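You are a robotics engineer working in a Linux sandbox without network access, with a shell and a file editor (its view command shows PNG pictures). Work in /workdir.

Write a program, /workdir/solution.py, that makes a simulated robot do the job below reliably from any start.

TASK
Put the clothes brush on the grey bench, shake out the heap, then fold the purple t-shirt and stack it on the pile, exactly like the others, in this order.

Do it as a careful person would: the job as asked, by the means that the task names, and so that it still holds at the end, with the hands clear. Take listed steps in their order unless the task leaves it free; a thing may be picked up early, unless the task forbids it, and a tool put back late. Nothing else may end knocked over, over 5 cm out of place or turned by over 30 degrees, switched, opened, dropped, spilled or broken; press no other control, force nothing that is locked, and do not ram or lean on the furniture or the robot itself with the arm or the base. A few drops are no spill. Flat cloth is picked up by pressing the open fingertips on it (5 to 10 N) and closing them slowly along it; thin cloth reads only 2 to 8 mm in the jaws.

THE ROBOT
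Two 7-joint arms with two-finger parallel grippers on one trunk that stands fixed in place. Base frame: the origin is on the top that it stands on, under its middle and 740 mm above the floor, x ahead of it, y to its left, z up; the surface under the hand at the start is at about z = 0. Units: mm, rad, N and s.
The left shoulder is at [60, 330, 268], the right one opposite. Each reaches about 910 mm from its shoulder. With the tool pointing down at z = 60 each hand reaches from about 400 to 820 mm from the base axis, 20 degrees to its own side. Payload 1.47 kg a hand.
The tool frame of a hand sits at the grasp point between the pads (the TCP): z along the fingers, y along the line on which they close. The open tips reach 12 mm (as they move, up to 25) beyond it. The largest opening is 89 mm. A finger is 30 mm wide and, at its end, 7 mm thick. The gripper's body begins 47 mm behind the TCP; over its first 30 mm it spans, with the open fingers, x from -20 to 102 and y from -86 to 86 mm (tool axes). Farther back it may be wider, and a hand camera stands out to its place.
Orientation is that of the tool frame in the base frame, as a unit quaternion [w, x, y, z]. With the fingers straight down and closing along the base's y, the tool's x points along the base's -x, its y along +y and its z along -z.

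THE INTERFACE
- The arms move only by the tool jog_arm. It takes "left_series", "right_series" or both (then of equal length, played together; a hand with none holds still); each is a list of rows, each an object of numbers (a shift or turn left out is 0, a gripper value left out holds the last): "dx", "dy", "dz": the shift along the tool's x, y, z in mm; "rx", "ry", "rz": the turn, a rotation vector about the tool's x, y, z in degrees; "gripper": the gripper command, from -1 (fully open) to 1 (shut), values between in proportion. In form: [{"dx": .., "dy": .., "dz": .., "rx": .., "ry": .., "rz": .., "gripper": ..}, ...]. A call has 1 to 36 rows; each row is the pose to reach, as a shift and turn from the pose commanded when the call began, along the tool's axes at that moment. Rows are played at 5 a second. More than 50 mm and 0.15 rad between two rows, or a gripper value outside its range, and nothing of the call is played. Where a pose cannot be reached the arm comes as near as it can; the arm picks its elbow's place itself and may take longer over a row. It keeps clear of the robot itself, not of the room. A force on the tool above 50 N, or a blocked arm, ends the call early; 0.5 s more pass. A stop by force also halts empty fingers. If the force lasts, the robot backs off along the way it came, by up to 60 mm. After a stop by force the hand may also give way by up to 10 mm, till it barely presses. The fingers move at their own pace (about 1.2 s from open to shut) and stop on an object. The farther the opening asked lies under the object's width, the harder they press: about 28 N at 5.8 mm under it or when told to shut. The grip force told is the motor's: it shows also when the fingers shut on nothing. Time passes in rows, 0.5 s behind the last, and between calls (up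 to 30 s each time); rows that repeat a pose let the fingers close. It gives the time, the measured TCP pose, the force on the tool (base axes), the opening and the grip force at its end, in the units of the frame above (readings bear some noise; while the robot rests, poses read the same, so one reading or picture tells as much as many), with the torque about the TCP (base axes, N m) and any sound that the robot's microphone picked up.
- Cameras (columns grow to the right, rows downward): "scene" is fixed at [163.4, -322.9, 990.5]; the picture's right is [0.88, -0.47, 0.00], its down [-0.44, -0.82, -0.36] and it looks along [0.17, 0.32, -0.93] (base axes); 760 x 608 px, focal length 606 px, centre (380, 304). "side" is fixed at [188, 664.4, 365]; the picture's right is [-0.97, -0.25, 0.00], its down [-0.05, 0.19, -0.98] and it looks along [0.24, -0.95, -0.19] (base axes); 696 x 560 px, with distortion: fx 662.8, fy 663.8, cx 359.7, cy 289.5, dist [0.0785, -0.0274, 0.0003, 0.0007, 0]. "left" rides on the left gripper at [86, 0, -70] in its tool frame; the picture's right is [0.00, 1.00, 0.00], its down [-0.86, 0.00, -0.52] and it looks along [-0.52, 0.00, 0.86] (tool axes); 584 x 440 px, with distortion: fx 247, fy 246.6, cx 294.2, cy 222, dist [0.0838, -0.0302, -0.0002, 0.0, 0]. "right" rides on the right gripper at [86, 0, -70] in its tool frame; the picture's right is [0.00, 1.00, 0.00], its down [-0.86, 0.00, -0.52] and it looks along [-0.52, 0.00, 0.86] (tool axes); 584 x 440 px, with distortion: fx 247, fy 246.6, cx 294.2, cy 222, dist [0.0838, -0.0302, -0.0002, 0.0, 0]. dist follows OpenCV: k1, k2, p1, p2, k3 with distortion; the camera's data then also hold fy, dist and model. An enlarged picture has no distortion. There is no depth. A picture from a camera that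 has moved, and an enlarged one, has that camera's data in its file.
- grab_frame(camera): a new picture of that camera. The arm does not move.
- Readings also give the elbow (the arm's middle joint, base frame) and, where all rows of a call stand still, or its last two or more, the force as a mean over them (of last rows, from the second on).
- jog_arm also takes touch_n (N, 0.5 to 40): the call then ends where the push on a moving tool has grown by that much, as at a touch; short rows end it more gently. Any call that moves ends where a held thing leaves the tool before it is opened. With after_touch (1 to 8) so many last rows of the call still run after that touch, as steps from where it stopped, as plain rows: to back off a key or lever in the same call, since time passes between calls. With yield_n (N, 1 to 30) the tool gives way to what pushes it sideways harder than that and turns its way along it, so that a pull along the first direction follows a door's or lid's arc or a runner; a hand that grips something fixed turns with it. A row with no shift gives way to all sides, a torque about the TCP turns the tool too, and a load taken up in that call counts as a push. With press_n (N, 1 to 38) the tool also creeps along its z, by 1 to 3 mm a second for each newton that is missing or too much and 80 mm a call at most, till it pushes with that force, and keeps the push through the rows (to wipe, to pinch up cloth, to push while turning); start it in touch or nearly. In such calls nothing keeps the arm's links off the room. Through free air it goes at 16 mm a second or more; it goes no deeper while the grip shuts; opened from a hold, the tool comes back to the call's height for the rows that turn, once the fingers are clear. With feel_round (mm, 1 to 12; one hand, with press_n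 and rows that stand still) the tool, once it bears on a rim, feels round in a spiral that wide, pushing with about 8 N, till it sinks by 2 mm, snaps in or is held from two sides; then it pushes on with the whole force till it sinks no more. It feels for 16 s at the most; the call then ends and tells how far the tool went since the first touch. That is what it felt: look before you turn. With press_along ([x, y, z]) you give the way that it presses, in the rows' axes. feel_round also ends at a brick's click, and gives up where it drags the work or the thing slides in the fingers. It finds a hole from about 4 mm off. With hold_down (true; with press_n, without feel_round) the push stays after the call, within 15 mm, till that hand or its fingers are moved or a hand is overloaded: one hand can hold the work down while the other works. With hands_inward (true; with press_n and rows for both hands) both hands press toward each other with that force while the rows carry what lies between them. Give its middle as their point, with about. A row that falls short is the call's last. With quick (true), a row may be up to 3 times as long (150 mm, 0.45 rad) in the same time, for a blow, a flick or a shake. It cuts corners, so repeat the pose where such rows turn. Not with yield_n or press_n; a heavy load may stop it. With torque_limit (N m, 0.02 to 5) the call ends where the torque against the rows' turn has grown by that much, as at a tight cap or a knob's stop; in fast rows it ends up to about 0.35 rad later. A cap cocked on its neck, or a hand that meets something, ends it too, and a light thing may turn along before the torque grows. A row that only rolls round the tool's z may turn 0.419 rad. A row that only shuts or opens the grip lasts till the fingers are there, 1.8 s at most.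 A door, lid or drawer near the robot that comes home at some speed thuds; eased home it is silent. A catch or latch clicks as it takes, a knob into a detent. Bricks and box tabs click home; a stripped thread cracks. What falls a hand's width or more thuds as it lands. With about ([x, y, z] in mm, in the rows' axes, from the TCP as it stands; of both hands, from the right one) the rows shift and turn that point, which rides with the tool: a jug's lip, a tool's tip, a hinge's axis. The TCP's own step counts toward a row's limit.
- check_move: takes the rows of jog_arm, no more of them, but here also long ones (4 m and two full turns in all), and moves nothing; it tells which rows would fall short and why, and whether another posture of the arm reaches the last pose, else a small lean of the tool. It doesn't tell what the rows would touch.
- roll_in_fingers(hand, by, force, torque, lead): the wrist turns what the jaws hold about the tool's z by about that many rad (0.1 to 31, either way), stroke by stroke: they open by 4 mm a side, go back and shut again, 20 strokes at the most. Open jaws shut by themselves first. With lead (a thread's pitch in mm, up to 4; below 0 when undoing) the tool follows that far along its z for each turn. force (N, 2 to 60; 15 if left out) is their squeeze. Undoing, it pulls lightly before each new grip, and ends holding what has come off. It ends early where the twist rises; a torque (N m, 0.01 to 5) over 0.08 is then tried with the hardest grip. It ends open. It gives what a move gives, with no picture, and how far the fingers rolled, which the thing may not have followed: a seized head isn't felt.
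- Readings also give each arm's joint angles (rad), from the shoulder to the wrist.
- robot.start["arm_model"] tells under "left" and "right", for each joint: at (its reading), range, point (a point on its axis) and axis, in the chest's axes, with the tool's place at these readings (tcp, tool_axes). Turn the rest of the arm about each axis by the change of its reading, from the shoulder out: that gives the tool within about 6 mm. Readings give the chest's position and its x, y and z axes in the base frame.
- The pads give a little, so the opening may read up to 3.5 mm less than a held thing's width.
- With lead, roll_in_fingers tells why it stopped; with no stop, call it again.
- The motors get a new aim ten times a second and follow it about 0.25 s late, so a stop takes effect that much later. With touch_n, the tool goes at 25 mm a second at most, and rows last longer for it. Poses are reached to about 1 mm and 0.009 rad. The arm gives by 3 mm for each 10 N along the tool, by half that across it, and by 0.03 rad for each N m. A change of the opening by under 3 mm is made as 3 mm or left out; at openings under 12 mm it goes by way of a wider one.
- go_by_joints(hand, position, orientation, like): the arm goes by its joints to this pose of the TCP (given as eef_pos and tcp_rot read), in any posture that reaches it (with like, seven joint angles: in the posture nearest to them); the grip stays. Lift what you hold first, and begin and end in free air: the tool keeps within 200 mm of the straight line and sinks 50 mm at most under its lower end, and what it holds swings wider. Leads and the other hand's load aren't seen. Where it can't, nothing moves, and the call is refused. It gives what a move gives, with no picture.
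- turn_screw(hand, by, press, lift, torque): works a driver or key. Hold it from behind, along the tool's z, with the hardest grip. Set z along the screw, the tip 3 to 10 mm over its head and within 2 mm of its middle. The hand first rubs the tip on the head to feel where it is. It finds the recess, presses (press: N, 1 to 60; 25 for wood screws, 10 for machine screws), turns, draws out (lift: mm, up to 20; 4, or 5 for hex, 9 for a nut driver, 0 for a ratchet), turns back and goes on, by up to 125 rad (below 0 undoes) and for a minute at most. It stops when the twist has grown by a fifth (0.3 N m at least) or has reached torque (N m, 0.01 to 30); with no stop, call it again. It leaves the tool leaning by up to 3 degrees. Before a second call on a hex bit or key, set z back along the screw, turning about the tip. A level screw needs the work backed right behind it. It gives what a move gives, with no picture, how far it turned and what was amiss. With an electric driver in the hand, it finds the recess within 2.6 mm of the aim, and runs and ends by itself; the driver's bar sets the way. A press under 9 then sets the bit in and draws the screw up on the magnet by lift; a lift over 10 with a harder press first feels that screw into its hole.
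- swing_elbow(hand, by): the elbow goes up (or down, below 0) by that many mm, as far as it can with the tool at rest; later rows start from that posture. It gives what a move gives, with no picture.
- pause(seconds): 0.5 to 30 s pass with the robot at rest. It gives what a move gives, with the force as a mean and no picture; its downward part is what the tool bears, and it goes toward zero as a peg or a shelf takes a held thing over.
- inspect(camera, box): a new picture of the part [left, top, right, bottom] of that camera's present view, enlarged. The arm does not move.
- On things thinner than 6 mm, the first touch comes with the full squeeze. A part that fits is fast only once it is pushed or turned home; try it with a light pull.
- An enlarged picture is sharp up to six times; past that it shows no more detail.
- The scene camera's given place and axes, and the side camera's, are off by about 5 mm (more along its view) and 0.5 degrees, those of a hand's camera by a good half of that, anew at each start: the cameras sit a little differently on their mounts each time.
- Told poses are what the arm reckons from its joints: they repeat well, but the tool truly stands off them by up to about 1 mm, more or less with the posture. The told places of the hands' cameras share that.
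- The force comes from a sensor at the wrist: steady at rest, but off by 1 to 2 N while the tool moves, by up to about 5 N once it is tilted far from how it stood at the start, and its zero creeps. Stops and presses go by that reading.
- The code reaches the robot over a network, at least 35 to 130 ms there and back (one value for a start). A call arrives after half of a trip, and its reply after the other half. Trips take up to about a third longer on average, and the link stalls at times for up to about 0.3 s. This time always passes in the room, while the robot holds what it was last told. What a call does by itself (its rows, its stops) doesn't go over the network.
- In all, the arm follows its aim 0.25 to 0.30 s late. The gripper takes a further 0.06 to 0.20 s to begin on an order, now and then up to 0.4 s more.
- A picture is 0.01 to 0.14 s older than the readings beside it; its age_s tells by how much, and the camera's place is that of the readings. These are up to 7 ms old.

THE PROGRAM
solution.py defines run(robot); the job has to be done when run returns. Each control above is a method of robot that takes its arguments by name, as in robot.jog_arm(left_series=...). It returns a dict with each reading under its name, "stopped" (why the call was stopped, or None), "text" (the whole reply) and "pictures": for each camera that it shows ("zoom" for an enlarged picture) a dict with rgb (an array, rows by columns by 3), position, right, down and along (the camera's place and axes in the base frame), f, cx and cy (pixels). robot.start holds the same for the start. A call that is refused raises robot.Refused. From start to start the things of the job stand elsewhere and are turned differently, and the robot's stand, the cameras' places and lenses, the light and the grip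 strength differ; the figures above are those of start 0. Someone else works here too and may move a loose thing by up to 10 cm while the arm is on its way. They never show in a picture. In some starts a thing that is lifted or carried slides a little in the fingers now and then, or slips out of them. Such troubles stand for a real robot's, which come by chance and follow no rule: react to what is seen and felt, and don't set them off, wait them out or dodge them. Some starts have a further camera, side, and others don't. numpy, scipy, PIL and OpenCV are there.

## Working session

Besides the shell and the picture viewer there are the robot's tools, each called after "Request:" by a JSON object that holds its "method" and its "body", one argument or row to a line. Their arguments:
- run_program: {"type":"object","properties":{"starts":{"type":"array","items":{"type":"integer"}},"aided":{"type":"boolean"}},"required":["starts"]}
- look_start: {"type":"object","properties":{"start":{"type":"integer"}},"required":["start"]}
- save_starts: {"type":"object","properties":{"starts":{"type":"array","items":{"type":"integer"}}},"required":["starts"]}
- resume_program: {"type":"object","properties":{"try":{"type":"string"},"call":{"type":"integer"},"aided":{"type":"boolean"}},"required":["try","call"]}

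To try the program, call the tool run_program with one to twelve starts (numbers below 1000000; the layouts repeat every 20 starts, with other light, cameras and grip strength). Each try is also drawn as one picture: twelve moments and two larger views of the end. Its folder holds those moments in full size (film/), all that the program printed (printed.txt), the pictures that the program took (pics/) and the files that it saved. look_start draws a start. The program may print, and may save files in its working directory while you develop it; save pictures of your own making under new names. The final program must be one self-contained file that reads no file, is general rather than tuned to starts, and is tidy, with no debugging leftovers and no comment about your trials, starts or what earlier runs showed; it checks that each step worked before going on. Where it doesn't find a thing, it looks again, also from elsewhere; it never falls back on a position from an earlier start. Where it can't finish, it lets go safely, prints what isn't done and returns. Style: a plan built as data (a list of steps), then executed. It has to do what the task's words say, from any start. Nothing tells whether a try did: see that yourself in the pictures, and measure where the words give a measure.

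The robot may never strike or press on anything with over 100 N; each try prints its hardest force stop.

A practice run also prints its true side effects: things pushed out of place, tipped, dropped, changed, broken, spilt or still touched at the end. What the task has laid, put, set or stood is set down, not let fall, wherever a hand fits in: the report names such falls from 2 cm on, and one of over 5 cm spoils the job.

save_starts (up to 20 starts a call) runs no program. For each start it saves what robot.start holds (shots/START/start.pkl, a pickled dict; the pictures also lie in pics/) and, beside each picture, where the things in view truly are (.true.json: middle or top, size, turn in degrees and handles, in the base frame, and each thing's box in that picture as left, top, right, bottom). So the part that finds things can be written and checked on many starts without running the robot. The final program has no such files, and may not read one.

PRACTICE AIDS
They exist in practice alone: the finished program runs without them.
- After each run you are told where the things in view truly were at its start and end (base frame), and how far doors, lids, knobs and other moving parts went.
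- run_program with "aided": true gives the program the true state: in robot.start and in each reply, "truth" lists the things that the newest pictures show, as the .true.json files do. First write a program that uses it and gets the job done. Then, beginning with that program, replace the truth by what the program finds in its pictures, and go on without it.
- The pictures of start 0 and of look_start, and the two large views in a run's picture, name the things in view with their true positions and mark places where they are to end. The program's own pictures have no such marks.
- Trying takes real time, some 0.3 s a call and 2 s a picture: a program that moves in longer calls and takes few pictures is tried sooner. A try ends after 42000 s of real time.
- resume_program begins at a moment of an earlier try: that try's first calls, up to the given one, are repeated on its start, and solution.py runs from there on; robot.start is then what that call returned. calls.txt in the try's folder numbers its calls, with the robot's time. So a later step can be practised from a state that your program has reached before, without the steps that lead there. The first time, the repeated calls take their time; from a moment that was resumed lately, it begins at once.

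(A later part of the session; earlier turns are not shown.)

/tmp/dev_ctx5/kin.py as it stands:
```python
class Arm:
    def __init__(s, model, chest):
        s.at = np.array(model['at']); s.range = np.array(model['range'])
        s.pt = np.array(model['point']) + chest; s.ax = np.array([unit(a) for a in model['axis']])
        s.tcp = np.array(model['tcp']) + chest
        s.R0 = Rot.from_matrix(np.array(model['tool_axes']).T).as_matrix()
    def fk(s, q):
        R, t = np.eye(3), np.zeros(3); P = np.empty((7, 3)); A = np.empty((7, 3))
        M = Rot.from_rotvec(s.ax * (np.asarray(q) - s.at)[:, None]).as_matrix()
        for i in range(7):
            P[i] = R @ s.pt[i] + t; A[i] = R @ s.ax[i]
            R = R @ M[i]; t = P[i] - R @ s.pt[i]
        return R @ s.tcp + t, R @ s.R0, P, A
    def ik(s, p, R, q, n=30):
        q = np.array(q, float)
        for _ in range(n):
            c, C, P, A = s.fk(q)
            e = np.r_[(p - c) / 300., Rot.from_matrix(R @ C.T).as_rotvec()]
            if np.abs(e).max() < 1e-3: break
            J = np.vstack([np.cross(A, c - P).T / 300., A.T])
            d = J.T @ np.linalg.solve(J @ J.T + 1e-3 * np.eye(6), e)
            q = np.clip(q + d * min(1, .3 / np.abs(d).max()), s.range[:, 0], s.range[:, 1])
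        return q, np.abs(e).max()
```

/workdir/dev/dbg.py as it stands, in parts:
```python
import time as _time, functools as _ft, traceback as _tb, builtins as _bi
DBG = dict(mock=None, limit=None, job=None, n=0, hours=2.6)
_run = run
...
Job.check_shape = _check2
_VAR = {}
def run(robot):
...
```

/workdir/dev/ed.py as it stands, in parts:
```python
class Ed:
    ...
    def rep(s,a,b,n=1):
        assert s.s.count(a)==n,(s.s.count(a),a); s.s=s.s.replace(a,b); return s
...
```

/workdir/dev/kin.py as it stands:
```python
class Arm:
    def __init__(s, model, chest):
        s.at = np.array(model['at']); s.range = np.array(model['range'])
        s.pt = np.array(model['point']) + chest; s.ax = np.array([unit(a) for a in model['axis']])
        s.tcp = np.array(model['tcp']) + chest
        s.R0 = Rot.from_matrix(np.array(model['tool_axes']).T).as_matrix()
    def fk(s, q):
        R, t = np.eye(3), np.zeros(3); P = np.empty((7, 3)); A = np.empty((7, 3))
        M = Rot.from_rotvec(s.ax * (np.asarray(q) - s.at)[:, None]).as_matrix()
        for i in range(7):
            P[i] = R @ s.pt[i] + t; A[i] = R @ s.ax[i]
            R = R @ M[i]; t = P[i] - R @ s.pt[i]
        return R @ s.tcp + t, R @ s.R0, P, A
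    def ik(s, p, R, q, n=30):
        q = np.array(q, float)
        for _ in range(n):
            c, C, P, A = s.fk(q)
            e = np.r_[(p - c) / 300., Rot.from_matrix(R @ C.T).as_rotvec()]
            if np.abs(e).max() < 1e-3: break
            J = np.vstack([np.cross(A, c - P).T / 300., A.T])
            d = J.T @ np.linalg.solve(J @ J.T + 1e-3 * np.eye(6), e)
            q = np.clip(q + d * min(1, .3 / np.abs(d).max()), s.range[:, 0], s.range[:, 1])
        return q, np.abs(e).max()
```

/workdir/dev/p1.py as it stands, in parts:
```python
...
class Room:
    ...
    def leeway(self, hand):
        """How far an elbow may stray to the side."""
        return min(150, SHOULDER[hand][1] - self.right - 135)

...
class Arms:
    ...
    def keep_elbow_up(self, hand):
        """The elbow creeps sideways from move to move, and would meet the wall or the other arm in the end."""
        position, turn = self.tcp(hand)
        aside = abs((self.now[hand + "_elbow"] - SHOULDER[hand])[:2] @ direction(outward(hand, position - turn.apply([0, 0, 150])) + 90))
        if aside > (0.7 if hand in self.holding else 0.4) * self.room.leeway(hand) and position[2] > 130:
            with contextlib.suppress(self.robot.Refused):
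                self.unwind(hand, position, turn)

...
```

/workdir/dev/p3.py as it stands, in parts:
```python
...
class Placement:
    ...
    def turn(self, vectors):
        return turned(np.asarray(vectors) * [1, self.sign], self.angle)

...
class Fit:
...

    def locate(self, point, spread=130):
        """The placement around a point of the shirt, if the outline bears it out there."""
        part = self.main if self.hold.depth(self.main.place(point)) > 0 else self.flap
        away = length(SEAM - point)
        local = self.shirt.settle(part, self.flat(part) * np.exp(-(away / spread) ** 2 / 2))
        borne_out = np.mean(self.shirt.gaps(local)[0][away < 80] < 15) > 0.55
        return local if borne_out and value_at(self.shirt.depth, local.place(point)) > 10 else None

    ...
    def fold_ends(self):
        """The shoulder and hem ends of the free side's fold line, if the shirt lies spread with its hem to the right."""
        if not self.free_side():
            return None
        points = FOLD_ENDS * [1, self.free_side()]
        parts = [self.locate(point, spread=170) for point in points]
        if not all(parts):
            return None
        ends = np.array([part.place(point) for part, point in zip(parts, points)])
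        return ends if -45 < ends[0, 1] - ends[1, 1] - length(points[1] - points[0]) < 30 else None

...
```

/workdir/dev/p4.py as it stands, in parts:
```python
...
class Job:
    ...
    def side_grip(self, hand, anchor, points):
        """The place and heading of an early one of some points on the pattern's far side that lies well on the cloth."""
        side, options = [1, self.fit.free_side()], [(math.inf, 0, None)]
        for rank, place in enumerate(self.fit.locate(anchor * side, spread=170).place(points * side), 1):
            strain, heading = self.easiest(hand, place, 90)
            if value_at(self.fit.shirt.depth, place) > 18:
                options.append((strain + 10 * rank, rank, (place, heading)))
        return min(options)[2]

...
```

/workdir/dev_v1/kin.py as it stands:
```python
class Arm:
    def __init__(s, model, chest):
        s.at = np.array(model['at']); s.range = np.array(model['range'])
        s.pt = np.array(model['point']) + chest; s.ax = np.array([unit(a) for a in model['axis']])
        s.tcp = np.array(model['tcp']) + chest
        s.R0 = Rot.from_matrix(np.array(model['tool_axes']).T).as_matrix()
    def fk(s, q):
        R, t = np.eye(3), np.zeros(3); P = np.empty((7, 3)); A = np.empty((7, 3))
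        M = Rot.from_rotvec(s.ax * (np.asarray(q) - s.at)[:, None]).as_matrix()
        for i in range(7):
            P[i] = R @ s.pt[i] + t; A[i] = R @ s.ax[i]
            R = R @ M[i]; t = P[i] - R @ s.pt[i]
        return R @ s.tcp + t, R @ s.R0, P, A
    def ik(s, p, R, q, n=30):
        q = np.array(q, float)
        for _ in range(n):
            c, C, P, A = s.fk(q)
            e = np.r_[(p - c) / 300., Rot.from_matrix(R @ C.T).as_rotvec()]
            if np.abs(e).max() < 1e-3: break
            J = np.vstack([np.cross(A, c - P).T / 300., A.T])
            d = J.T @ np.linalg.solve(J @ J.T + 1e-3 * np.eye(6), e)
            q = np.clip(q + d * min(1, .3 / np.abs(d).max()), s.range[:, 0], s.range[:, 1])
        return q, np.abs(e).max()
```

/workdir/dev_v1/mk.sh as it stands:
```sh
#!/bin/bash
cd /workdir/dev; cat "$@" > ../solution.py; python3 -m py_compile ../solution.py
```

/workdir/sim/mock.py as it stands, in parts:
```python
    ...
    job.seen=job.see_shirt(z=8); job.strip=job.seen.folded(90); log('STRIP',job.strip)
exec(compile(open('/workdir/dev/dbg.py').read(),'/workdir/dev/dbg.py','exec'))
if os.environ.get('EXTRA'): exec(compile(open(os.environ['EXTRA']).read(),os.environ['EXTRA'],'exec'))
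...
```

```bash
cd /workdir && for d in runs/010_*; do echo "== $d"; grep -E "=====|!!!!!" $d/log.txt | awk '{$1=$1};1' | cut -c1-110 | tail -n +4 | head -14; done 2>/dev/null | head -170
```

```text
== runs/010_start0
72.0 ===== shake out the heap real 2 min
154.9 ===== spread the shirt real 31 min
193.3 !!!!! spread the shirt Trouble('no two corners of the shirt can be made out')
193.3 ===== shake out the heap real 41 min
279.2 ===== spread the shirt real 63 min
314.4 ===== fold the first side real 72 min
340.2 !!!!! fold the first side Trouble('the shirt does not lie spread')
340.2 ===== spread the shirt real 78 min
374.5 ===== fold the first side real 86 min
402.8 !!!!! fold the first side Trouble('the shirt does not lie spread')
402.8 ===== spread the shirt real 92 min
469.4 ===== fold the first side real 105 min
504.6 !!!!! fold the first side Trouble('the shirt does not lie spread')
== runs/010_start1
66.8 ===== shake out the heap real 3 min
147.7 ===== spread the shirt real 33 min
185.0 ===== fold the first side real 42 min
214.4 !!!!! fold the first side Trouble('a hand did not get to its place')
214.4 ===== spread the shirt real 50 min
217.4 ===== fold the first side real 50 min
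245.6 !!!!! fold the first side Trouble('the shirt does not lie spread')
245.6 ===== spread the shirt real 57 min
281.0 ===== fold the first side real 67 min
309.2 ===== fold the second side real 74 min
328.6 ===== fold the hem under real 78 min
358.9 ===== put the tray back real 86 min
386.8 ===== stack the shirt on the pile real 87 min
401.5 !!!!! stack the shirt on the pile Trouble('a hand did not get to its place')
== runs/010_start13
65.5 ===== shake out the heap real 2 min
151.9 ===== spread the shirt real 31 min
277.7 !!!!! spread the shirt Trouble('no two corners of the shirt can be made out')
277.7 ===== shake out the heap real 65 min
335.8 ===== spread the shirt real 81 min
371.4 ===== fold the first side real 92 min
440.4 ===== fold the second side real 104 min
463.0 ===== fold the hem under real 108 min
467.2 !!!!! fold the hem under Trouble('a hand did not get to its place')
467.2 ===== shake out the heap real 108 min
523.7 ===== spread the shirt real 121 min
565.0 ===== fold the first side real 129 min
620.8 ===== fold the second side real 138 min
646.5 ===== fold the hem under real 142 min
== runs/010_start18
21.9 ===== put the brush on the bench real 1 min
50.3 ===== make room real 1 min
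68.5 !!!!! make room Trouble('what was held slipped out of the fingers')
77.8 ===== make room real 2 min
109.8 ===== shake out the heap real 2 min
192.0 ===== spread the shirt real 33 min
223.2 ===== fold the first side real 40 min
287.0 ===== fold the second side real 56 min
305.6 ===== fold the hem under real 60 min
319.0 !!!!! fold the hem under Trouble('the arm was stopped: stopped in row 7 (left hand): the force on the to
== runs/010_start19
71.0 ===== shake out the heap real 2 min
149.8 ===== spread the shirt real 33 min
251.8 ===== fold the first side real 59 min
308.3 ===== fold the second side real 74 min
330.6 ===== fold the hem under real 79 min
357.3 ===== put the tray back real 86 min
388.0 ===== stack the shirt on the pile real 86 min
427.8 !!!!! stack the shirt on the pile Trouble('a hand did not get to its place')
== runs/010_start2
20.1 ===== put the brush on the bench real 0 min
43.7 ===== make room real 1 min
73.2 ===== shake out the heap real 2 min
162.9 ===== spread the shirt real 32 min
198.5 ===== fold the first side real 41 min
226.4 ===== fold the second side real 47 min
248.3 ===== fold the hem under real 53 min
274.2 ===== put the tray back real 60 min
304.4 ===== stack the shirt on the pile real 60 min
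372.6 !!!!! stack the shirt on the pile Trouble('a hand did not get to its place')
== runs/010_start3
70.1 ===== shake out the heap real 2 min
153.4 ===== spread the shirt real 34 min
156.2 !!!!! spread the shirt Trouble('no two corners of the shirt can be made out')
156.2 ===== shake out the heap real 34 min
213.9 ===== spread the shirt real 50 min
250.3 ===== fold the first side real 59 min
314.7 !!!!! fold the first side Trouble('the shirt does not lie spread')
314.7 ===== spread the shirt real 75 min
354.2 ===== fold the first side real 82 min
385.4 !!!!! fold the first side Trouble('the shirt does not lie spread')
385.4 ===== spread the shirt real 89 min
423.4 ===== fold the first side real 96 min
484.1 !!!!! fold the first side Trouble('the shirt does not lie spread')
== runs/010_start4
66.4 ===== shake out the heap real 2 min
87.4 !!!!! shake out the heap Trouble('the fingers caught no cloth')
92.7 ===== shake out the heap real 4 min
113.3 !!!!! shake out the heap Trouble('the fingers caught no cloth')
119.7 ===== shake out the heap real 6 min
127.7 !!!!! shake out the heap Trouble('the arm was stopped: stopped in row 7 (right hand): the arm was blocke
127.7 ===== shake out the heap real 6 min
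134.3 !!!!! shake out the heap Trouble('the arm was stopped: stopped in row 7 (right hand): the force on the t
== runs/010_start6
61.8 ===== shake out the heap real 1 min
149.7 ===== spread the shirt real 32 min
179.2 ===== fold the first side real 39 min
299.2 !!!!! fold the first side Trouble('the first side does not fold')
299.2 ===== spread the shirt real 67 min
338.4 ===== fold the first side real 76 min
430.6 ===== fold the second side real 96 min
449.2 ===== fold the hem under real 100 min
478.6 ===== put the tray back real 106 min
508.8 ===== stack the shirt on the pile real 107 min
529.2 !!!!! stack the shirt on the pile Trouble('a hand did not get to its place')
== runs/010_start7
69.7 ===== shake out the heap real 2 min
155.9 ===== spread the shirt real 34 min
191.8 ===== fold the first side real 42 min
248.1 !!!!! fold the first side Trouble('the shirt does not lie spread')
248.1 ===== spread the shirt real 56 min
251.3 ===== fold the first side real 56 min
363.0 !!!!! fold the first side Trouble('the first side does not fold')
363.0 ===== spread the shirt real 83 min
365.5 ===== fold the first side real 83 min
477.6 ===== fold the second side real 106 min
496.3 ===== fold the hem under real 111 min
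510.3 !!!!! fold the hem under Trouble('the fingers caught no cloth')
== runs/010_start8
54.4 !!!!! make room Trouble('the arm was stopped: stopped in row 14 (left hand): the force on the tool passed
64.6 ===== make room real 1 min
89.4 ===== shake out the heap real 2 min
184.4 ===== spread the shirt real 33 min
222.5 ===== fold the first side real 43 min
254.4 ===== fold the second side real 50 min
281.3 ===== fold the hem under real 55 min
284.4 !!!!! fold the hem under Trouble('a hand did not get to its place')
284.4 ===== shake out the heap real 55 min
301.4 !!!!! shake out the heap Refused('row 1 steps farther than a row can; nothing moved')
305.8 ===== shake out the heap real 59 min
396.3 ===== spread the shirt real 81 min
439.9 ===== fold the first side real 90 min
506.5 ===== fold the second side real 103 min
== runs/010_start9
57.2 !!!!! make room Trouble('the arm was stopped: stopped in row 15 (left hand): the force on the tool passed
63.2 ===== make room real 4 min
77.7 !!!!! make room Trouble('the arm was stopped: stopped in row 12 (left hand): the force on the tool passed
85.1 ===== make room real 10 min
95.6 !!!!! make room Trouble('the tray is not in sight')
95.6 ===== make room real 12 min
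106.5 !!!!! make room Trouble('the tray is not in sight')
```

```bash
cd /workdir
cat > /tmp/e.py <<'E'
import sys; sys.path.insert(0,'/workdir/dev')
from ed import Ed
with Ed('/workdir/dev/p1.py') as e:
    e.rep("""        if aside > (0.7 if hand in self.holding else 0.4) * self.room.leeway(hand) and position[2] > 130:
""","""        upright = turn.apply([0, 0, 1])[2] < -0.75
        if aside > (0.7 if hand in self.holding else 0.4) * self.room.leeway(hand) and position[2] > 130 and upright:
""")
with Ed('/workdir/dev/p3.py') as e:
    e.rep("def locate(self, point, spread=130):","def locate(self, point, spread=130, share=0.55):")
    e.rep("< 15) > 0.55","< 15) > share")
    e.rep("parts = [self.locate(point, spread=170) for point in points]","parts = [self.locate(point, spread=170, share=0.42) for point in points]")
with Ed('/workdir/dev/p4.py') as e:
    e.rep("self.fit.locate(anchor * side, spread=170).place","self.fit.locate(anchor * side, spread=170, share=0).place")
with Ed('/workdir/dev/dbg.py') as e:
    e.rep("_VAR = {}","_A, _B, _C = dict(short=35., bite=44.), dict(short=48., bite=54.), dict(short=60., bite=64.)\n_VAR = {0:_A,1:_B,2:_B,3:_C,4:_B,5:_A,6:_C,7:_A,8:_C,10:_B,13:_A,18:_B,14:_C,17:_A,15:_B}")
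    e.rep("hours=2.6","hours=2.4")
E
cat dev/ed.py; python3 /tmp/e.py && bash dev/mk.sh p1.py p2.py p3.py p4.py dbg.py && cat sim/par.sh && sim/par.sh "lim=130 pair=4 fine=20" 2 3 2>&1 | tail -30
```

```text
class Ed:
    def __init__(s,f): s.f=f; s.s=open(f).read()
    def rep(s,a,b,n=1):
        assert s.s.count(a)==n,(s.s.count(a),a); s.s=s.s.replace(a,b); return s
    def between(s,a,b,new):
        i=s.s.index(a); j=s.s.index(b,i); s.s=s.s[:i]+new+s.s[j:]; return s
    def __enter__(s): return s
    def __exit__(s,t,*a):
        if not t: open(s.f,'w').write(s.s)
#!/bin/bash
# par.sh "opts" starts...
cd /workdir; o=$1; shift; echo "$@" | tr ' ' '\n' | xargs -P2 -I{} sh -c "python3 sim/mock.py {} $o > /tmp/mk_{}.out 2>&1"; for s in "$@"; do cat /tmp/mk_$s.out; done
2 ['620.2, 267.4', '308.3, 292.7', '285.5, 315.0'] FAIL edges [74, -23, -5, 5] neck [138.0, -6.0] z 32..86 tray 967 awake 34s t 174 pics 15 swings 18 22s {'ARM-arms@stack the': (-8, 143), 'hands@stack the': (-3, 152), 'stray R@stack the': (-206, 161), 'shelf R@stack the': (-15, 161)}
    could not stack the shirt on the pile: the shirt does not lie square on the pile
    not done: stack the shirt on the pile, put the tray back, clear the hands
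3 ['664.7, 267.1', '340.7, 303.0', '305.5, 311.2'] FAIL edges [23, -44, -12, 2] neck [47.0, -0.0] z 1..92 tray 979 awake 40s t 186 pics 17 swings 21 24s {'stray R@stack the': (-15, 165)}
    could not stack the shirt on the pile: the shirt does not lie square on the pile
    not done: stack the shirt on the pile, put the tray back, clear the hands
```

```bash
cd /workdir && sed -n '/===== stack/,$p' /tmp/mk/2/log.txt | cut -c1-260 | head -70
```

```text
 127.5 ===== stack the shirt on the pile real 0 min
 127.5 > scoop (Box([351.7, 96.6], (308.3, 292.7), 91.4), 1, 54.0, 14.0, 24.0) 
 127.5 > end_spots (Box([351.7, 96.6], (308.3, 292.7), 91.4), 1, 54.0) 
 127.5 < end_spots {left: [448.2, 199.5], right: [256.7, 190.8]}
 129.0   jog 3 {quick: True}  | l [386, 184, 288, -19, 14] gap 74.0 g0.0 F[0.0, 0.0, 0.0] e[-60, 395, 533] | r [384, -266, 249, -28, 4] gap 74.0 g0.0 F[0.0, 0.0, 0.0] e[-36, -253, 539]
 131.0 UNWIND right (0.2, -0.5, 0.0, 2.4, -0.0, 1.3, 0.7)
 132.8   jog 6 {quick: True}  | l [447, 235, 135, 1, 0] gap 74.0 g0.0 F[0.0, 0.0, 0.0] e[65, 342, 565] | r [256, 226, 135, 1, 0] gap 74.0 g0.0 F[0.0, 0.0, 0.0] e[187, -148, 466]
 134.8 UNWIND right (1.3, 0.6, 0.0, 1.4, -0.1, 1.3, 1.2)
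 136.1   jog 3 {}  | l [447, 235, 9, 1, 0] gap 74.0 g0.0 F[0.0, 0.0, 0.0] e[152, 301, 549] | r [256, 226, 9, 1, 0] gap 74.0 g0.0 F[0.0, 0.0, 0.0] e[135, -100, 441]
 139.0   jog 5 {press_n: 4.0}  | l [447, 235, 6, 1, 0] gap 74.0 g0.0 F[0.0, 0.0, 0.0] e[156, 299, 548] | r [256, 226, 6, 1, 0] gap 74.0 g0.0 F[0.0, 0.0, 0.0] e[136, -98, 439]
 142.3   jog 13 {}  | l [448, 210, 13, 1, 0] gap 11.1 g28.0 F[-0.5, -0.3, 0.3] e[162, 307, 547] | r [256, 201, 13, 1, 0] gap 12 g28.0 F[0.3, -0.2, 0.7] e[134, -74, 401]
 143.7   jog 4 {}  | l [449, 178, 95, 1, 0] gap 11.1 g28.0 F[-0.4, -0.4, -0.3] e[101, 323, 563] | r [257, 170, 95, 1, 0] gap 12 g28.0 F[0.5, -0.1, -0.1] e[126, -110, 457]
 146.9   jog 13 {}  | l [414, 66, 317, 48, 40] gap 11.1 g28.0 F[-0.2, -0.6, -0.5] e[70, 317, 565] | r [286, -76, 317, 47, -1] gap 12 g28.0 F[0.5, 0.3, -0.4] e[44, -425, 550]
 150.8   jog 16 {}  | l [304, 40, 332, 100, 0] gap 11.1 g28.0 F[0.5, -0.4, -0.7] e[121, 296, 557] | r [363, -142, 332, 107, 0] gap 12 g28.0 F[0.1, 0.6, -0.5] e[145, -220, 531]
 152.6   jog 6 {}  | l [273, -174, 332, 83, 11] gap 11.1 g28.0 F[0.3, -0.4, -0.7] e[197, 189, 492] | r [333, -356, 332, 107, 0] gap 12 g28.0 F[0.0, 0.8, -0.5] e[96, -373, 560]
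 155.5   jog 11 {}  | l [238, -420, 322, 73, 62] gap 11.1 g28.0 F[0.5, -1.1, -0.5] e[186, 136, 456] | r [298, -603, 322, 101, 0] gap 12 g28.0 F[-0.2, 1.1, -0.4] e[74, -448, 541]
 160.9   jog 23 {}  | l [514, -336, 170, 73, 26] gap 30.0 g0.0 F[0.0, 0.0, 0.0] e[208, 105, 395] | r [574, -518, 170, 101, 0] gap 30.0 g0.0 F[0.0, 0.0, 0.0] e[150, -529, 471]
 162.9 UNWIND right (-0.3, 0.3, -0.0, 1.8, -0.0, 1.1, -2.1)
 165.1   jog 8 {quick: True}  | l [374, 227, 256, 60, 0] gap 89.0 g0.0 F[0.0, 0.0, 0.0] e[-11, 406, 547]
 166.4   jog 3 {quick: True}  | l [375, 424, 282, 55, 0] gap 89.0 g0.0 F[0.0, 0.0, 0.0] e[-50, 428, 526]
 168.4 UNWIND left (-0.3, -0.5, 0.0, 2.3, 0.0, 1.4, 0.7)
 169.6   jog 3 {quick: True}  | l [270, 590, 310, 51, 0] gap 89.0 g0.0 F[0.0, 0.0, 0.0] e[-44, 303, 545]
 171.6 UNWIND left (-0.9, -0.5, 0.0, 2.2, 0.0, 1.4, 0.0)
 174.0   jog 9 {quick: True}  | r [378, -451, 370, -21, 22] gap 89.0 g0.0 F[0.0, 0.0, 0.0] e[-86, -236, 510]
 174.0 > check_shape (Shirt, Box([450.9, -461.6], (285.5, 315.0), 17.3), (362.0, 280.0), (30, 24), 15) 
 174.0 LENIENT the folded shirt measures 286 by 315 mm
 174.0 > check_shape (Shirt, Box([450.9, -461.6], (285.5, 315.0), 17.3), (362.0, 280.0), (90, 90), 90) 
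 174.0 !!!!! stack the shirt on the pile Trouble('the shirt does not lie square on the pile')
```

```bash
cd /workdir && cat sim/mock.py | cut -c1-220
```

```text
import sys,os,time,pickle,traceback
os.environ['OMP_NUM_THREADS']='1'; os.environ['OPENBLAS_NUM_THREADS']='1'
sys.path.insert(0,'/workdir/sim'); exec(open('/workdir/dev/load.py').read()); cv2.setNumThreads(1)
from cloth import Cloth,K,f4
Rot=Rotation; unit=lambda a:np.array(a)/np.linalg.norm(a); exec(open('/workdir/dev/kin.py').read())
def heap(seed,c):
    fn=f'/workdir/sim/heap{seed}_{c}.npy'
    if not os.path.exists(fn):
        r=np.random.RandomState(seed); q=Cloth(c=c); q.X[:,1]-=300
        def go(ids,d,T):
            q.W[:]=1; q.W[ids]=0; q.V[ids,:3]=np.array(d)/T
            for _ in range(int(T*50)): q.advance(20)
        for k in range(2):
            ids=[r.randint(q.n)]; go(ids,[0,0,750],1.2); go(ids,[0,0,0],.4)
            for _ in range(4): go(ids,[*r.randn(2)*60,-170],.4)
            go([],[0,0,0],.6)
        np.save(fn,q.X)
    X=np.load(fn); X[:,:2]-=(X[:,:2].max(0)+X[:,:2].min(0))/2; return X
def col(t,l): return 150*np.exp(np.array([t[0]+.02,0,t[1]-.08])+l)
class Thing:
    def __init__(s,name,box,z,h): s.name,s.box,s.z,s.h=name,box,z,h
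class Mock:
    class Refused(Exception): pass
    def __init__(s,no,seed=0,c=20,layers=99,fine=0):
        s.fine=fine; s.cc=c
        s.rnd=np.random.RandomState(seed*100+no); T=geo.truth(no); S=geo.start(no); s.layers=layers
        cx,cy=[t for n,t in T.items() if 'bench' in n][0]['top'][:2]; s.room=Room(cx-390,cx+400,cy-690,cy+690)
        g=lambda k:[t for n,t in T.items() if k in n]
        p=g('pink')[0]; b=g('brush')[0]; t=g('tray')
        bx=lambda t,size,ref:Box(np.array(t['centre'][:2]),size,wrap(t.get('turn',t.get('turn_deg',0))+ref,0,180))
        s.pile=Thing('pile',Box(np.array(p['centre'][:2]),(372,286),wrap(p['yaw']+90,0,180)),0,44)
        s.brush=Thing('brush',Box(np.array(b['centre'][:2]),(126,42),b['yaw']),44,30)
        s.tray=Thing('tray',Box(np.array(t[0]['centre'][:2]) if t else np.array([cx+20,cy+520.]),(310,230),wrap(t[0]['yaw'],0,180) if t else 5),0,50); s.tray0=s.tray.box.middle.copy()
        s.c=Cloth(c=c); X=heap((no+seed*7)%20,23); X[:,:2]=turned(X[:,:2],s.rnd.uniform(0,360))
        lo,hi=s.pile.box.corners()[:,1].max(),s.tray.box.corners()[:,1].min()
        X[:,:2]+=[cx,(lo+hi)/2]; X[:,2]+=40; s.c.X[:]=X; s.c.wall,s.c.left=s.room.back,s.room.left
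        s.p={h:np.array(S[h+'_eef_pos'],float) for h in HANDS}; s.R={h:Rotation.from_quat(np.roll(S[h+'_tcp_rot'],-1)) for h in HANDS}
        s.g=dict.fromkeys(HANDS,89.); s.aimg=dict(s.g); s.att={h:None for h in HANDS}; s.rigid={h:None for h in HANDS}; s.stop={h:0. for h in HANDS}
        s.scooping=False; s.final=dict(s.g); s.t=0; s.awake=0; s.still=0; s.film=[]; s.film3=[]; s.F={h:np.zeros(3) for h in HANDS}; s.warned={}; s.moved=False; s.npic=0; s.tag=''
        s.err={h:(s.rnd.randn(3)*1.6,Rotation.from_rotvec(s.rnd.randn(3)*.003)) for h in HANDS}
        s.arm={h:Arm(S['arm_model'][h],np.array([0,0,268.])) for h in HANDS}; s.q={h:np.array(S[h+'_joint angles']) for h in HANDS}; s.swings=0
        s.obstacles(); s.idle(1); s.awake=0; s.still=99; s.start=s.read()
    def obstacles(s):
        o=[]
        for t in (s.pile,s.tray):
            if t.z<50: o+=[[*t.box.middle,0,math.sin(math.radians(t.box.angle))],[t.box.size[0]/2-10,t.box.size[1]/2-10,t.z+t.h,10]]
        for h in HANDS: o+=[[*SHOULDER[h][:2],0,0],[0,0,330,65]]
        o+=[[0,0,0,0],[0,0,900,35]]
        s.c.OB=np.array(o,'f4')
    def tip(s,h): return s.p[h]+s.R[h].apply([0,0,TIP])
    def read(s,stopped=None):
        d=dict(clock=s.t,stopped=stopped,text='',pictures={})
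        for h in HANDS:
            w=s.p[h]-s.R[h].apply([76,0,247])-SHOULDER[h]; l=length(w); up=np.array([0,0,1.])-w*w[2]/l/l
            d.update({h+'_eef_pos':s.p[h].tolist(),h+'_tcp_rot':np.roll(s.R[h].as_quat(),1).tolist(),h+'_finger_gap':round(s.g[h],1),h+'_force':s.F[h].round(1).tolist(),h+'_grip_force':28.*(s.g[h]>s.aimg[h]+.5),
                      h+'_joint angles':s.q[h].round(2).tolist(),h+'_elbow':s.arm[h].fk(s.q[h])[2][3]})
        return d
    def warn(s,k,v):
        k=k.replace(' left',' L').replace(' right',' R')+'@'+s.tag[:9]
        if v<s.warned.get(k,(-1,))[0]: s.warned[k]=(round(float(v)),round(s.t))
    def joints(s):
        L={}
        for h in HANDS:
            s.q[h],err=s.arm[h].ik(s.p[h],s.R[h].as_matrix(),s.q[h]); s.warn('ik '+h,6-err*300); _,_,P,A=s.arm[h].fk(s.q[h])
            knee=P[4]+A[4]*((P[3]-P[4])@A[4]); ch=[P[1],P[3],knee,P[4],P[6],s.p[h]-s.R[h].apply([0,0,130])]; L[h]=l=np.vstack([np.linspace(a,b,8) for a,b in zip(ch,ch[1:])])
            s.warn('ARM-rightwall '+h,l[:,1].min()-85-s.room.right); s.warn('ARM-pole '+h,length(l[:,:2]).min()-55-40); s.warn('ARM-shelf '+h,np.maximum(s.room.back-300-l[:,0],715-l[:,2]).min()-52)
            s.warn('ARM-tray '+h,np.hypot(np.maximum(s.tray.box.distance(l[8:,:2]),0),np.maximum(l[8:,2]-s.tray.z-50,0)).min()-60 if s.rigid[h] is not s.tray else 0)
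            s.warn('ARM-low '+h,l[:26,2].min()-230); s.warn('ARM-near '+h,length(P[4]-SHOULDER[h])-180)
            s.warn('ARM-limit '+h,np.degrees(np.minimum(s.q[h]-s.arm[h].range[:,0],s.arm[h].range[:,1]-s.q[h]).min())-6)
            s.warn('ARM-off '+h,200-abs((P[3]-SHOULDER[h])@unit(np.cross([0,0,1],P[4]-SHOULDER[h]))))
            o=[x for x in HANDS if x!=h][0]; s.warn('ARM-foot '+h,np.hypot(length(l[:,:2]-SHOULDER[o][:2]),np.maximum(l[:,2]-300,0)).min()-125)
        s.warn('ARM-arms',length(L['left'][:,None]-L['right'][None]).min()-125)
    def swing_elbow(s,hand,by):
        h=hand; s.swings+=1; R=s.R[h].as_matrix()
        off=lambda q:(lambda P:abs((P[3]-SHOULDER[h])@unit(np.cross([0,0,1],P[4]-SHOULDER[h]))))(s.arm[h].fk(q)[2])
        for _ in range(60):
            c,C,P,A=s.arm[h].fk(s.q[h]); n=np.linalg.svd(np.vstack([np.cross(A,c-P).T/300,A.T]))[2][-1]
            k=np.argmin([off(s.q[h]+k*.05*n) for k in (-1,0,1)])-1
            if not k or off(s.q[h])<70: break
            s.q[h]=s.q[h]+k*.05*n; s.joints()
        s.idle(1); return s.read()
    def check(s):
        B={}; s.joints()
        for h in HANDS:
            w=s.p[h]-s.R[h].apply([0,0,247]); out=direction(outward(h,s.tip(h))); f=s.R[h].apply([0,0,1]); w=w-76*np.array([*(out*-f[2]),f[:2]@out])
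            s.warn('reach '+h,649-length(w-SHOULDER[h]))
            b=B[h]=s.tip(h)+s.R[h].apply(HULL[:,:3]); r=HULL[:,3]
            s.warn('wall '+h,min((s.room.back-b[:,0]-r).min(),(b[:,1]-s.room.right-r).min()))
            s.warn('shelf '+h,(np.maximum(s.room.back-300-b[:,0],715-b[:,2])-r).min())
            s.warn('floor '+h,(b[1:,2]-r[1:]).min())
            for o in HANDS: s.warn('base '+h,(np.hypot(length(b[:,:2]-SHOULDER[o][:2]),np.maximum(b[:,2]-330,0))-r-65).min())
            s.warn('pole '+h,(length(b[:,:2])-r-35).min())
            s.warn('roll '+h,170-abs(wrap(bearing(s.R[h].apply([1,0,0])) -bearing(out))) if f[2]<-.8 else 0)
            for t in (s.tray,s.pile):
                if s.rigid[h] is not t and 'tray' not in s.tag and 'room' not in s.tag and 'stack' not in s.tag: s.warn(t.name+' '+h,(np.hypot(np.maximum(t.box.distance(b[:,:2]),0),np.maximum(b[:,2]-t.z-t.h,0))-r*[.2,1,1
        T=s.tray.box
        for o in HANDS: s.warn('tray-base',T.distance(SHOULDER[o][:2])-65)
        s.warn('tray-wall',min(s.room.back-T.corners()[:,0].max(),T.corners()[:,1].min()-s.room.right)); s.warn('tray-pole',T.distance(np.zeros(2))-45)
        s.warn('hands',(length(B['left'][:,None]-B['right'][None])-HULL[:,3]-HULL[:,3:]).min()-15)
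    def cloth(s,dt=.02):
        c=s.c; c.W[:]=1; held=False
        for h in HANDS:
            if s.att[h]:
                ids,loc,side,g0=s.att[h]; q=loc.copy(); k=min(1,s.g[h]/g0); q[:,1]=side*(s.g[h]/2-1)+(loc[:,1]-side*g0/2)*k; 
                c.W[ids]=0; c.V[ids,:3]=(s.tip(h)+s.R[h].apply(q)-c.X[ids,:3])/dt; held|=np.abs(c.V[ids]).max()>1
        if held: s.still=0
        if c.X[:,2].max()<-100: s.still=99
        if s.still<15:
            c.advance(20); s.awake+=dt; s.moved=True; s.still=s.still+1 if np.percentile(np.abs(c.V[:,:3]).max(1),99)<12 else 0
            for h in HANDS: s.F[h]=.7*s.F[h]+.3*(c.F[s.att[h][0],:3].sum(0) if s.att[h] else 0)
            m=c.X[:,2]>-5
            s.warn('cloth on tray',(np.maximum(s.tray.box.distance(c.X[:,:2]),c.X[:,2]-s.tray.z-s.tray.h)-3).min())
        s.t+=dt
    def idle(s,T):
        for _ in range(int(T*50)): s.fingers(); s.cloth()
    def top(s,h,xy=None):
        t=s.tip(h); z=44. if s.pile.box.distance(t[:2])<0 else 0.; q=s.R[h].inv().apply(s.c.X[:,:3]-t)
        m=(np.abs(q[:,0])<22)&(np.abs(np.abs(q[:,1])-s.g[h]/2)<12)
        return z,m,q
    def fingers(s):
        for h in HANDS:
            g,a=s.g[h],s.aimg[h]
            if a<g and s.final[h]<5 and not s.att[h] and not s.rigid[h] and g>20:
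                t=s.tip(h); s.stop[h]=0
                if s.brush.box.distance(t[:2])<-8 and t[2]<s.brush.z+25: s.rigid[h]=s.brush; s.stop[h]=39
                elif abs(s.tray.box.distance(t[:2]))<18 and t[2]<s.tray.z+40: s.rigid[h]=s.tray; s.stop[h]=2.8
                else:
                    z,m,q=s.top(h); deep=25 if s.scooping else 9; m&=q[:,2]<deep
                    if m.any():
                        ids=np.nonzero(m)[0]; side=np.sign(q[ids,1])
                        if len(set(side))==1:
                            far=np.nonzero((np.abs(q[:,0])<22)&(q[:,1]*-side[0]>0)&(np.abs(q[:,1])<g/2)&(q[:,2]<deep))[0]; q[far,1]=-side[0]*g/2; ids=np.r_[ids,far]; side=np.sign(q[ids,1])
                        s.att[h]=(ids,q[ids],side,g); s.stop[h]=min(2+len(ids)*.35,12)
                if s.rigid[h]: r=s.rigid[h]; r.rel=(s.R[h].inv().apply([*(r.box.middle-t[:2]),r.z-t[2]]),r.box.angle-bearing(s.R[h].apply([0,1,0])))
            if a>g+.01 and g>s.stop[h]+3:
                if s.att[h]: s.att[h]=None; s.still=0; s.F[h]*=0
                if s.rigid[h]: r=s.rigid[h]; r.z=44. if s.pile.box.distance(r.box.middle)<0 else 0.; r.box.angle=wrap(r.box.angle,0,180); s.rigid[h]=None; s.obstacles()
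                s.stop[h]=0
            s.g[h]=max(g+np.clip(a-g,-1.5,1.5),min(s.stop[h],g))
            if r:=s.rigid[h]:
                q=s.tip(h)+s.R[h].apply(r.rel[0]); r.box.middle=q[:2]; r.z=q[2]; r.box.angle=r.rel[1]+bearing(s.R[h].apply([0,1,0]))
                if r is s.tray: s.obstacles()
    def jog_arm(s,left_series=None,right_series=None,quick=False,touch_n=None,press_n=None):
        ser={h:x for h,x in zip(HANDS,(left_series,right_series)) if x}; n={len(x) for x in ser.values()}
        if len(n)>1 or not 1<=min(n)<=36 or (quick and press_n): raise s.Refused('rows')
        n=min(n); P={};Q={};G={}; dur=np.full(n,.2)
        for h,x in ser.items():
            a=np.array([[0]*6+[1-2*s.aimg[h]/89]]+[[r[k] for k in('dx','dy','dz','rx','ry','rz','gripper')] for r in x]); r=Rotation.from_rotvec(a[:,3:6],degrees=True)
            d=length(np.diff(a[:,:3],axis=0)); w=(r[:-1].inv()*r[1:]).magnitude()
            if d.max()>50*(1+2*quick) or w.max()>.15*(1+2*quick) or np.abs(a[:,6]).max()>1: raise s.Refused(f'row too long {d.max():.0f} {w.max():.2f}')
            P[h]=s.p[h]+s.R[h].apply(a[:,:3]); Q[h]=s.R[h]*r; G[h]=(1-a[:,6])*44.5; s.final[h]=G[h][-1]; s.scooping=not press_n
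            if touch_n: dur=np.maximum(dur,d/25)
            dur=np.maximum(dur,np.where((d<.5)&(np.abs(np.diff(G[h]))>12),np.abs(np.diff(G[h]))/74+.2,0))
            if press_n:
                z,m,q=s.top(h); t=s.tip(h); z+=min(1+m.sum()*.5,max(s.c.X[m,2].max()-z,0)*.6+1) if m.any() else 0
                z=t[2]-3 if n==5 and G[h][-1]>5 else z; s.warn('press start '+h,22-(t[2]-z)); P[h][1:,2]-=min(t[2]-z,22); dur[0]=1.5
        T=np.r_[0,np.cumsum(dur)]; sl={h:Slerp(T,Q[h]) for h in ser}; F0={h:s.F[h].copy() for h in HANDS}; why=None; end=T[-1]; t=0; u=np.zeros(2); cut=1e9
        while t<end+.5:
            t+=.02; 
            for h in ser:
                ta=min(max(t-.13,0),end,cut); k=.14 if t<end+.4 else .6
                s.p[h]=s.p[h]+k*(np.array([np.interp(ta,T,x) for x in P[h].T])-s.p[h]); s.R[h]=s.R[h]*Rotation.from_rotvec(k*(s.R[h].inv()*sl[h](ta)).as_rotvec())
                s.aimg[h]=G[h][min(np.searchsorted(T,max(t-.1,1e-3)),n)]
                r=s.rigid[h]; hit=r and r.z<(44 if s.pile.box.distance(r.box.middle)<0 else 0)-.5
                hit=hit or (touch_n and s.tip(h)[2]<(44 if s.pile.box.distance(s.tip(h)[:2])<0 else 0))
                if touch_n and all(s.att.values()):
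                    a,b=(s.att[k][0] for k in HANDS); hit=hit or (length(s.c.X[a,None,:3]-s.c.X[None,b,:3])-length(s.c.U[a,None]-s.c.U[None,b])).max()>4
                if touch_n and not why and (hit or length(s.F[h]-F0[h])>touch_n): why='touch'; end=min(t,end); cut=ta
                if length(s.F[h])>15: s.warn('pull '+h,-length(s.F[h]))
            s.fingers(); s.cloth()
            if round(t*50)%10==0: s.check()
            if s.fine and round(t*50)%s.fine==0: s.snap()
        s.idle(.14); s.snap(); return s.read(why)
    def go_by_joints(s,hand,position,orientation,like):
        h=hand; R=Rotation.from_quat(np.roll(orientation,-1)); q0=s.q[h]; q1=s.arm[h].ik(np.array(position),R.as_matrix(),like)[0]; s.swings+=1; p0=s.p[h]
        for q in np.linspace(q0,q1,10):
            c,C,_,_=s.arm[h].fk(q); s.q[h]=q; s.p[h]=c; s.R[h]=Rotation.from_matrix(C)
            if s.t>7: s.check(); s.warn('stray '+h,(30 if s.att[h] or s.rigid[h] or h in DBG['job'].arms.holding else 30)-length(c-p0))
        s.p[h]=np.array(position); s.R[h]=R; s.idle(2); return s.read()
    def pause(s,seconds): s.idle(seconds); return s.read()
    def grab_frame(s,camera):
        s.idle(.3); s.npic+=1; h=camera; R=s.R[h]; ax=np.array([[0,1,0],[-.857,0,-.515],[-.515,0,.857]]); told=R.apply(ax); pos=s.p[h]+R.apply([86,0,-70])
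        A=(R*s.err[h][1]).apply(ax); E=pos+R.apply(s.err[h][0]); w,hh,f=584,440,247.
        u,v=np.meshgrid(np.arange(w,dtype='f4'),np.arange(hh,dtype='f4')); d=np.dstack([(u-294)/f,(v-222)/f,np.ones_like(u)])@A.astype('f4')
        k=np.where(d[...,2]<-.01,-E[2]/np.minimum(d[...,2],-.01),1e4); x,y=E[0]+k*d[...,0],E[1]+k*d[...,1]; r=s.room
        im=np.empty((hh,w,3),'f4'); im[:]=col((0,0),0); im[(x<r.near)|(y>r.left)]=col((.1,-.2),-.6); im[(x>r.back-3)]=col((0,0),-1); im[(x>r.back+6)|((y<r.right)&(x>r.near))]=col((.03,-.05),.25)
        Z=np.where((x>r.near)&(y<r.left),k+2,1e4).astype('f4'); O=np.zeros((hh,w,4),'f4')
        def S(X): q=(X-E)@A.T; return f4(np.c_[294+f*q[:,0]/q[:,2],222+f*q[:,1]/q[:,2],q[:,2]])
        for t,name,sz in ((s.pile,'pile',(340,276)),(s.tray,'tray',None),(s.brush,'brush',None)):
            b=Box(t.box.at(-8),sz,t.box.angle) if sz else t.box; gx,gy=np.meshgrid(np.linspace(-.5,.5,7),np.linspace(-.5,.5,7))
            X=np.c_[b.middle+turned(np.c_[gx.ravel()*b.size[0],gy.ravel()*b.size[1]],b.angle),np.full(49,t.z+t.h)]; i=np.array([a*7+c for a in range(6) for c in range(6)])
            Z0=Z.copy(); K['raster'](72,np.r_[np.c_[i,i+1,i+7],np.c_[i+1,i+8,i+7]].astype('i4').copy(),S(X),f4(X),w,hh,Z,O); im[Z<Z0]=col(COLOURS[name],-.3)
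        c=s.c; Z0=Z.copy(); K['raster'](len(c.T),c.T,S(c.X[:,:3]),f4(np.c_[c.U,np.abs(c.N[:,2])]),w,hh,Z,O); m=Z<Z0; o=O[m]
        pr=(o[:,3]>0)&((((np.abs(o[:,0])-52)/42)**2+((o[:,1]-208)/30)**2<1)|((np.abs(o[:,0])<95)&(np.abs(o[:,1]-186)<4)))
        im[m]=np.where(pr[:,None],col((.09,.33),-1.3),col(COLOURS['shirt'],-.7))*(.7+.3*o[:,2:3])
        im=np.clip(cv2.GaussianBlur(im,(0,0),.6)+s.rnd.randn(hh,w,3)*2,0,255).astype('u1')
        d=s.read(); d['pictures']={h:dict(rgb=im,position=pos,right=told[0],down=told[1],along=told[2],f=f,cx=294,cy=222)}; return d
    def draw(s,res=5.):
        r=s.room; y0=s.pile.box.middle[1]-200; c=s.c; X=c.X.copy(); N=c.N.copy()
        c.X[:,0],c.X[:,1]=-X[:,1],X[:,0]; bx=(-r.left-60,-r.left+1240,r.near-10,r.back+20); a=c.view((0,1,2),bx,res)
        px=lambda p:np.int32(np.c_[(-p[:,1]-bx[0])/res,(bx[3]-p[:,0])/res])
        for t in (s.pile,s.tray,s.brush): cv2.polylines(a,[px(t.box.corners())],True,(0,90,0))
        cv2.polylines(a,[px(np.array([[r.near,r.left],[r.back,r.left],[r.back,r.right]]))],False,(0,0,0))
        for h in HANDS:
            cv2.circle(a,px(SHOULDER[h][None])[0].tolist(),int(65/res),(90,90,90))
            if s.tip(h)[2]<250 or s.att[h]: cv2.circle(a,px(s.tip(h)[None])[0].tolist(),3,(0,0,0) if h=='left' else (0,200,255),-1)
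        if X[:,2].max()>200 and res>4:
            m=-X[:,1].mean(); b=c.view((0,2,1),(m-400,m+400,-20,900),7.); a[-b.shape[0]:,-b.shape[1]:]=b
        c.X[:]=X; cv2.putText(a,f'{s.t:.0f} {s.tag[:14]} z{s.tip("left")[2]:.0f},{s.tip("right")[2]:.0f}',(2,10),0,.35,(0,0,0)); return a
    def draw3(s):
        c=s.c; X=c.X.copy(); m=(X.max(0)+X.min(0))/2; c.X[:,0],c.X[:,1]=m[1]-X[:,1],X[:,0]-m[0]
        a=np.hstack([c.view((0,1,2),(-360,360,-270,270),3.),c.view((0,2,1),(-360,360,-10,530),3.),c.view((1,2,0),(-270,270,-10,530),3.)]); c.X[:]=X
        cv2.putText(a,f'{s.t:.1f} {s.tag[:14]} z{s.tip("left")[2]:.0f},{s.tip("right")[2]:.0f}',(2,10),0,.35,(0,0,0)); return a
    def snap(s):
        if s.moved and s.awake>0 and s.fine: s.film3.append(s.draw3())
        if s.moved and s.awake>0: s.film.append(s.draw()); s.moved=False
    def judge(s):
        q=s.pile.box.local(s.c.X[:,:2]); lo,hi=q.min(0),q.max(0); off=np.r_[lo+[186,143],hi-[186,143]]
        neck=np.argmin(length(s.c.U-[0,10])); near=length(q-q[neck])<14
        chest=np.argmin(length(s.c.U-[0,150])); K['normals'](s.c.n,len(s.c.T),s.c.X,s.c.T,s.c.N)
        ok=np.abs(off).max()<25 and np.abs(hi-lo-[372,286]).max()<25 and s.c.X[neck,2]>s.c.X[near,2].max()-3 and s.c.N[chest,2]<-.5 and q[neck,0]>100 and abs(q[neck,1])<30
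        return f'{"OK  " if ok else "FAIL"} edges {off.round().astype(int).tolist()} neck {q[neck].round().tolist()} z {s.c.X[:,2].min():.0f}..{s.c.X[:,2].max():.0f} tray {length(s.tray.box.middle-s.tray0):.0f} awake {s.
def cheat(job,m,pair):
    r=m.rnd; side=r.choice([1,-1]); P={'side':[(623,211*side),(66,190*side)],'diag':[(623,211*side),(170,-332*side)],'sleeves':[(170,332),(170,-332)]}[pair]
    P=(np.array(P,float)+r.randn(2,2)*6)[::-1]; w=length(P[0]-P[1]); y=sum(job.lane)/2
    job.arms.move({h:[dict(place=[265,y+SIDE[h]*(w/2-8)],z=600,heading=r.choice([0,45*SIDE[h]]),opening=0)] for h in HANDS})
    c=m.c; U=c.U[:,::-1]; e=(P[0]-P[1])/w; a=(U-P.mean(0))@e; b=(U-P.mean(0))@turned(e,90); f=r.choice([1,-1])
    c.X[:,0]=265+f*12*np.tanh(b/12); c.X[:,1]=y+a*(w-16)/w; c.X[:,2]=600-np.maximum(np.abs(b)-6,0); c.V[:]=0
    for h,p in zip(HANDS,P):
        ids=np.nonzero(length(U-p)<20)[0]; m.att[h]=(ids,m.R[h].inv().apply(c.X[ids,:3]-m.tip(h))*[1,0,1],np.sign(r.randn(len(ids)))*0,60); m.g[h]=m.stop[h]=4; job.arms.holding.add(h)
    m.still=0; job.arms.now=m.pause(.5); job.stretch(w-60); job.lay_toward() if pair=='side' else job.lay_away(np.abs((PATTERN-P[0])@turned(e,90)).max())
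def cheat_strip(job,m,w=272,off=0):
    from lab import fold
    fn=f'/tmp/cs_{m.cc}_{w}_{off}.npy'; c=m.c
    if not os.path.exists(fn):
        q=Cloth(c=m.cc); X=q.X; X[:,2]=40; fold(X,0,w/2-12+off,1,33); fold(X,0,-w/2+20+off,-1,25); X[:,2]=X[:,2].max()+2-X[:,2]; X[:,1]*=-1
        for _ in range(110): q.advance(20)
        np.save(fn,X)
    X=np.load(fn); X[:,0]+=job.nearest_x([job.hem_y+600,job.hem_y+25])-PLEAT-X[:,0].min(); X[:,1]+=job.hem_y-X[:,1].min(); c.X[:]=X; c.V[:]=0; m.still=0; job.arms.now=m.pause(.3)
    job.seen=job.see_shirt(z=8); job.strip=job.seen.folded(90); log('STRIP',job.strip)
exec(compile(open('/workdir/dev/dbg.py').read(),'/workdir/dev/dbg.py','exec'))
if os.environ.get('EXTRA'): exec(compile(open(os.environ['EXTRA']).read(),os.environ['EXTRA'],'exec'))
if __name__=='__main__':
    import contextlib
    kw={a.split('=')[0]:eval(a.split('=')[1]) for a in sys.argv[1:] if '=' in a}; lim=kw.pop('lim',500); pair=kw.pop('pair',0); W=kw.pop('w',272); OFF=kw.pop('off',0); OUT=kw.pop('out',''); SCOOP.update({k:kw.pop(k) for 
    for no in [int(a) for a in sys.argv[1:] if '=' not in a]:
        d=f'/tmp/mk/{no}{OUT}'; os.system(f'rm -rf {d}; mkdir -p {d}'); os.chdir(d); t0=time.time(); m=Mock(no,**kw); DBG.update(mock=m,limit=lambda:m.awake>lim)
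        if pair==4:
            PLAN[3].action=lambda job:cheat_strip(job,m,W,OFF)
            for k in (4,5,6): PLAN[k].action=lambda job:None
            PLAN[7].tries=1
        elif pair:
            def once(job):
                DBG['job']=job; m.tag='cheat'; PLAN[3].action=real; cheat(job,m,['','side','diag','sleeves'][pair])
            real=PLAN[3].action; PLAN[3].action=once
        with contextlib.redirect_stdout(open('printed.txt','w')):
            try: run(m)
            except BaseException: print(traceback.format_exc())
        pickle.dump(m.film,open('film.pkl','wb')); pickle.dump(m.film3,open('film3.pkl','wb')); np.save('X.npy',m.c.X); cv2.imwrite('end.png',m.draw(2.))
        print(no,[l.split('Box')[1].split('), ')[0].split('(')[-1] for l in open('log.txt') if 'STRIP' in l or ('check_shape' in l and '(90, 90)' not in l and '(70, 45)' not in l)],m.judge(),f'{time.time()-t0:.0f}s',m.wa
```

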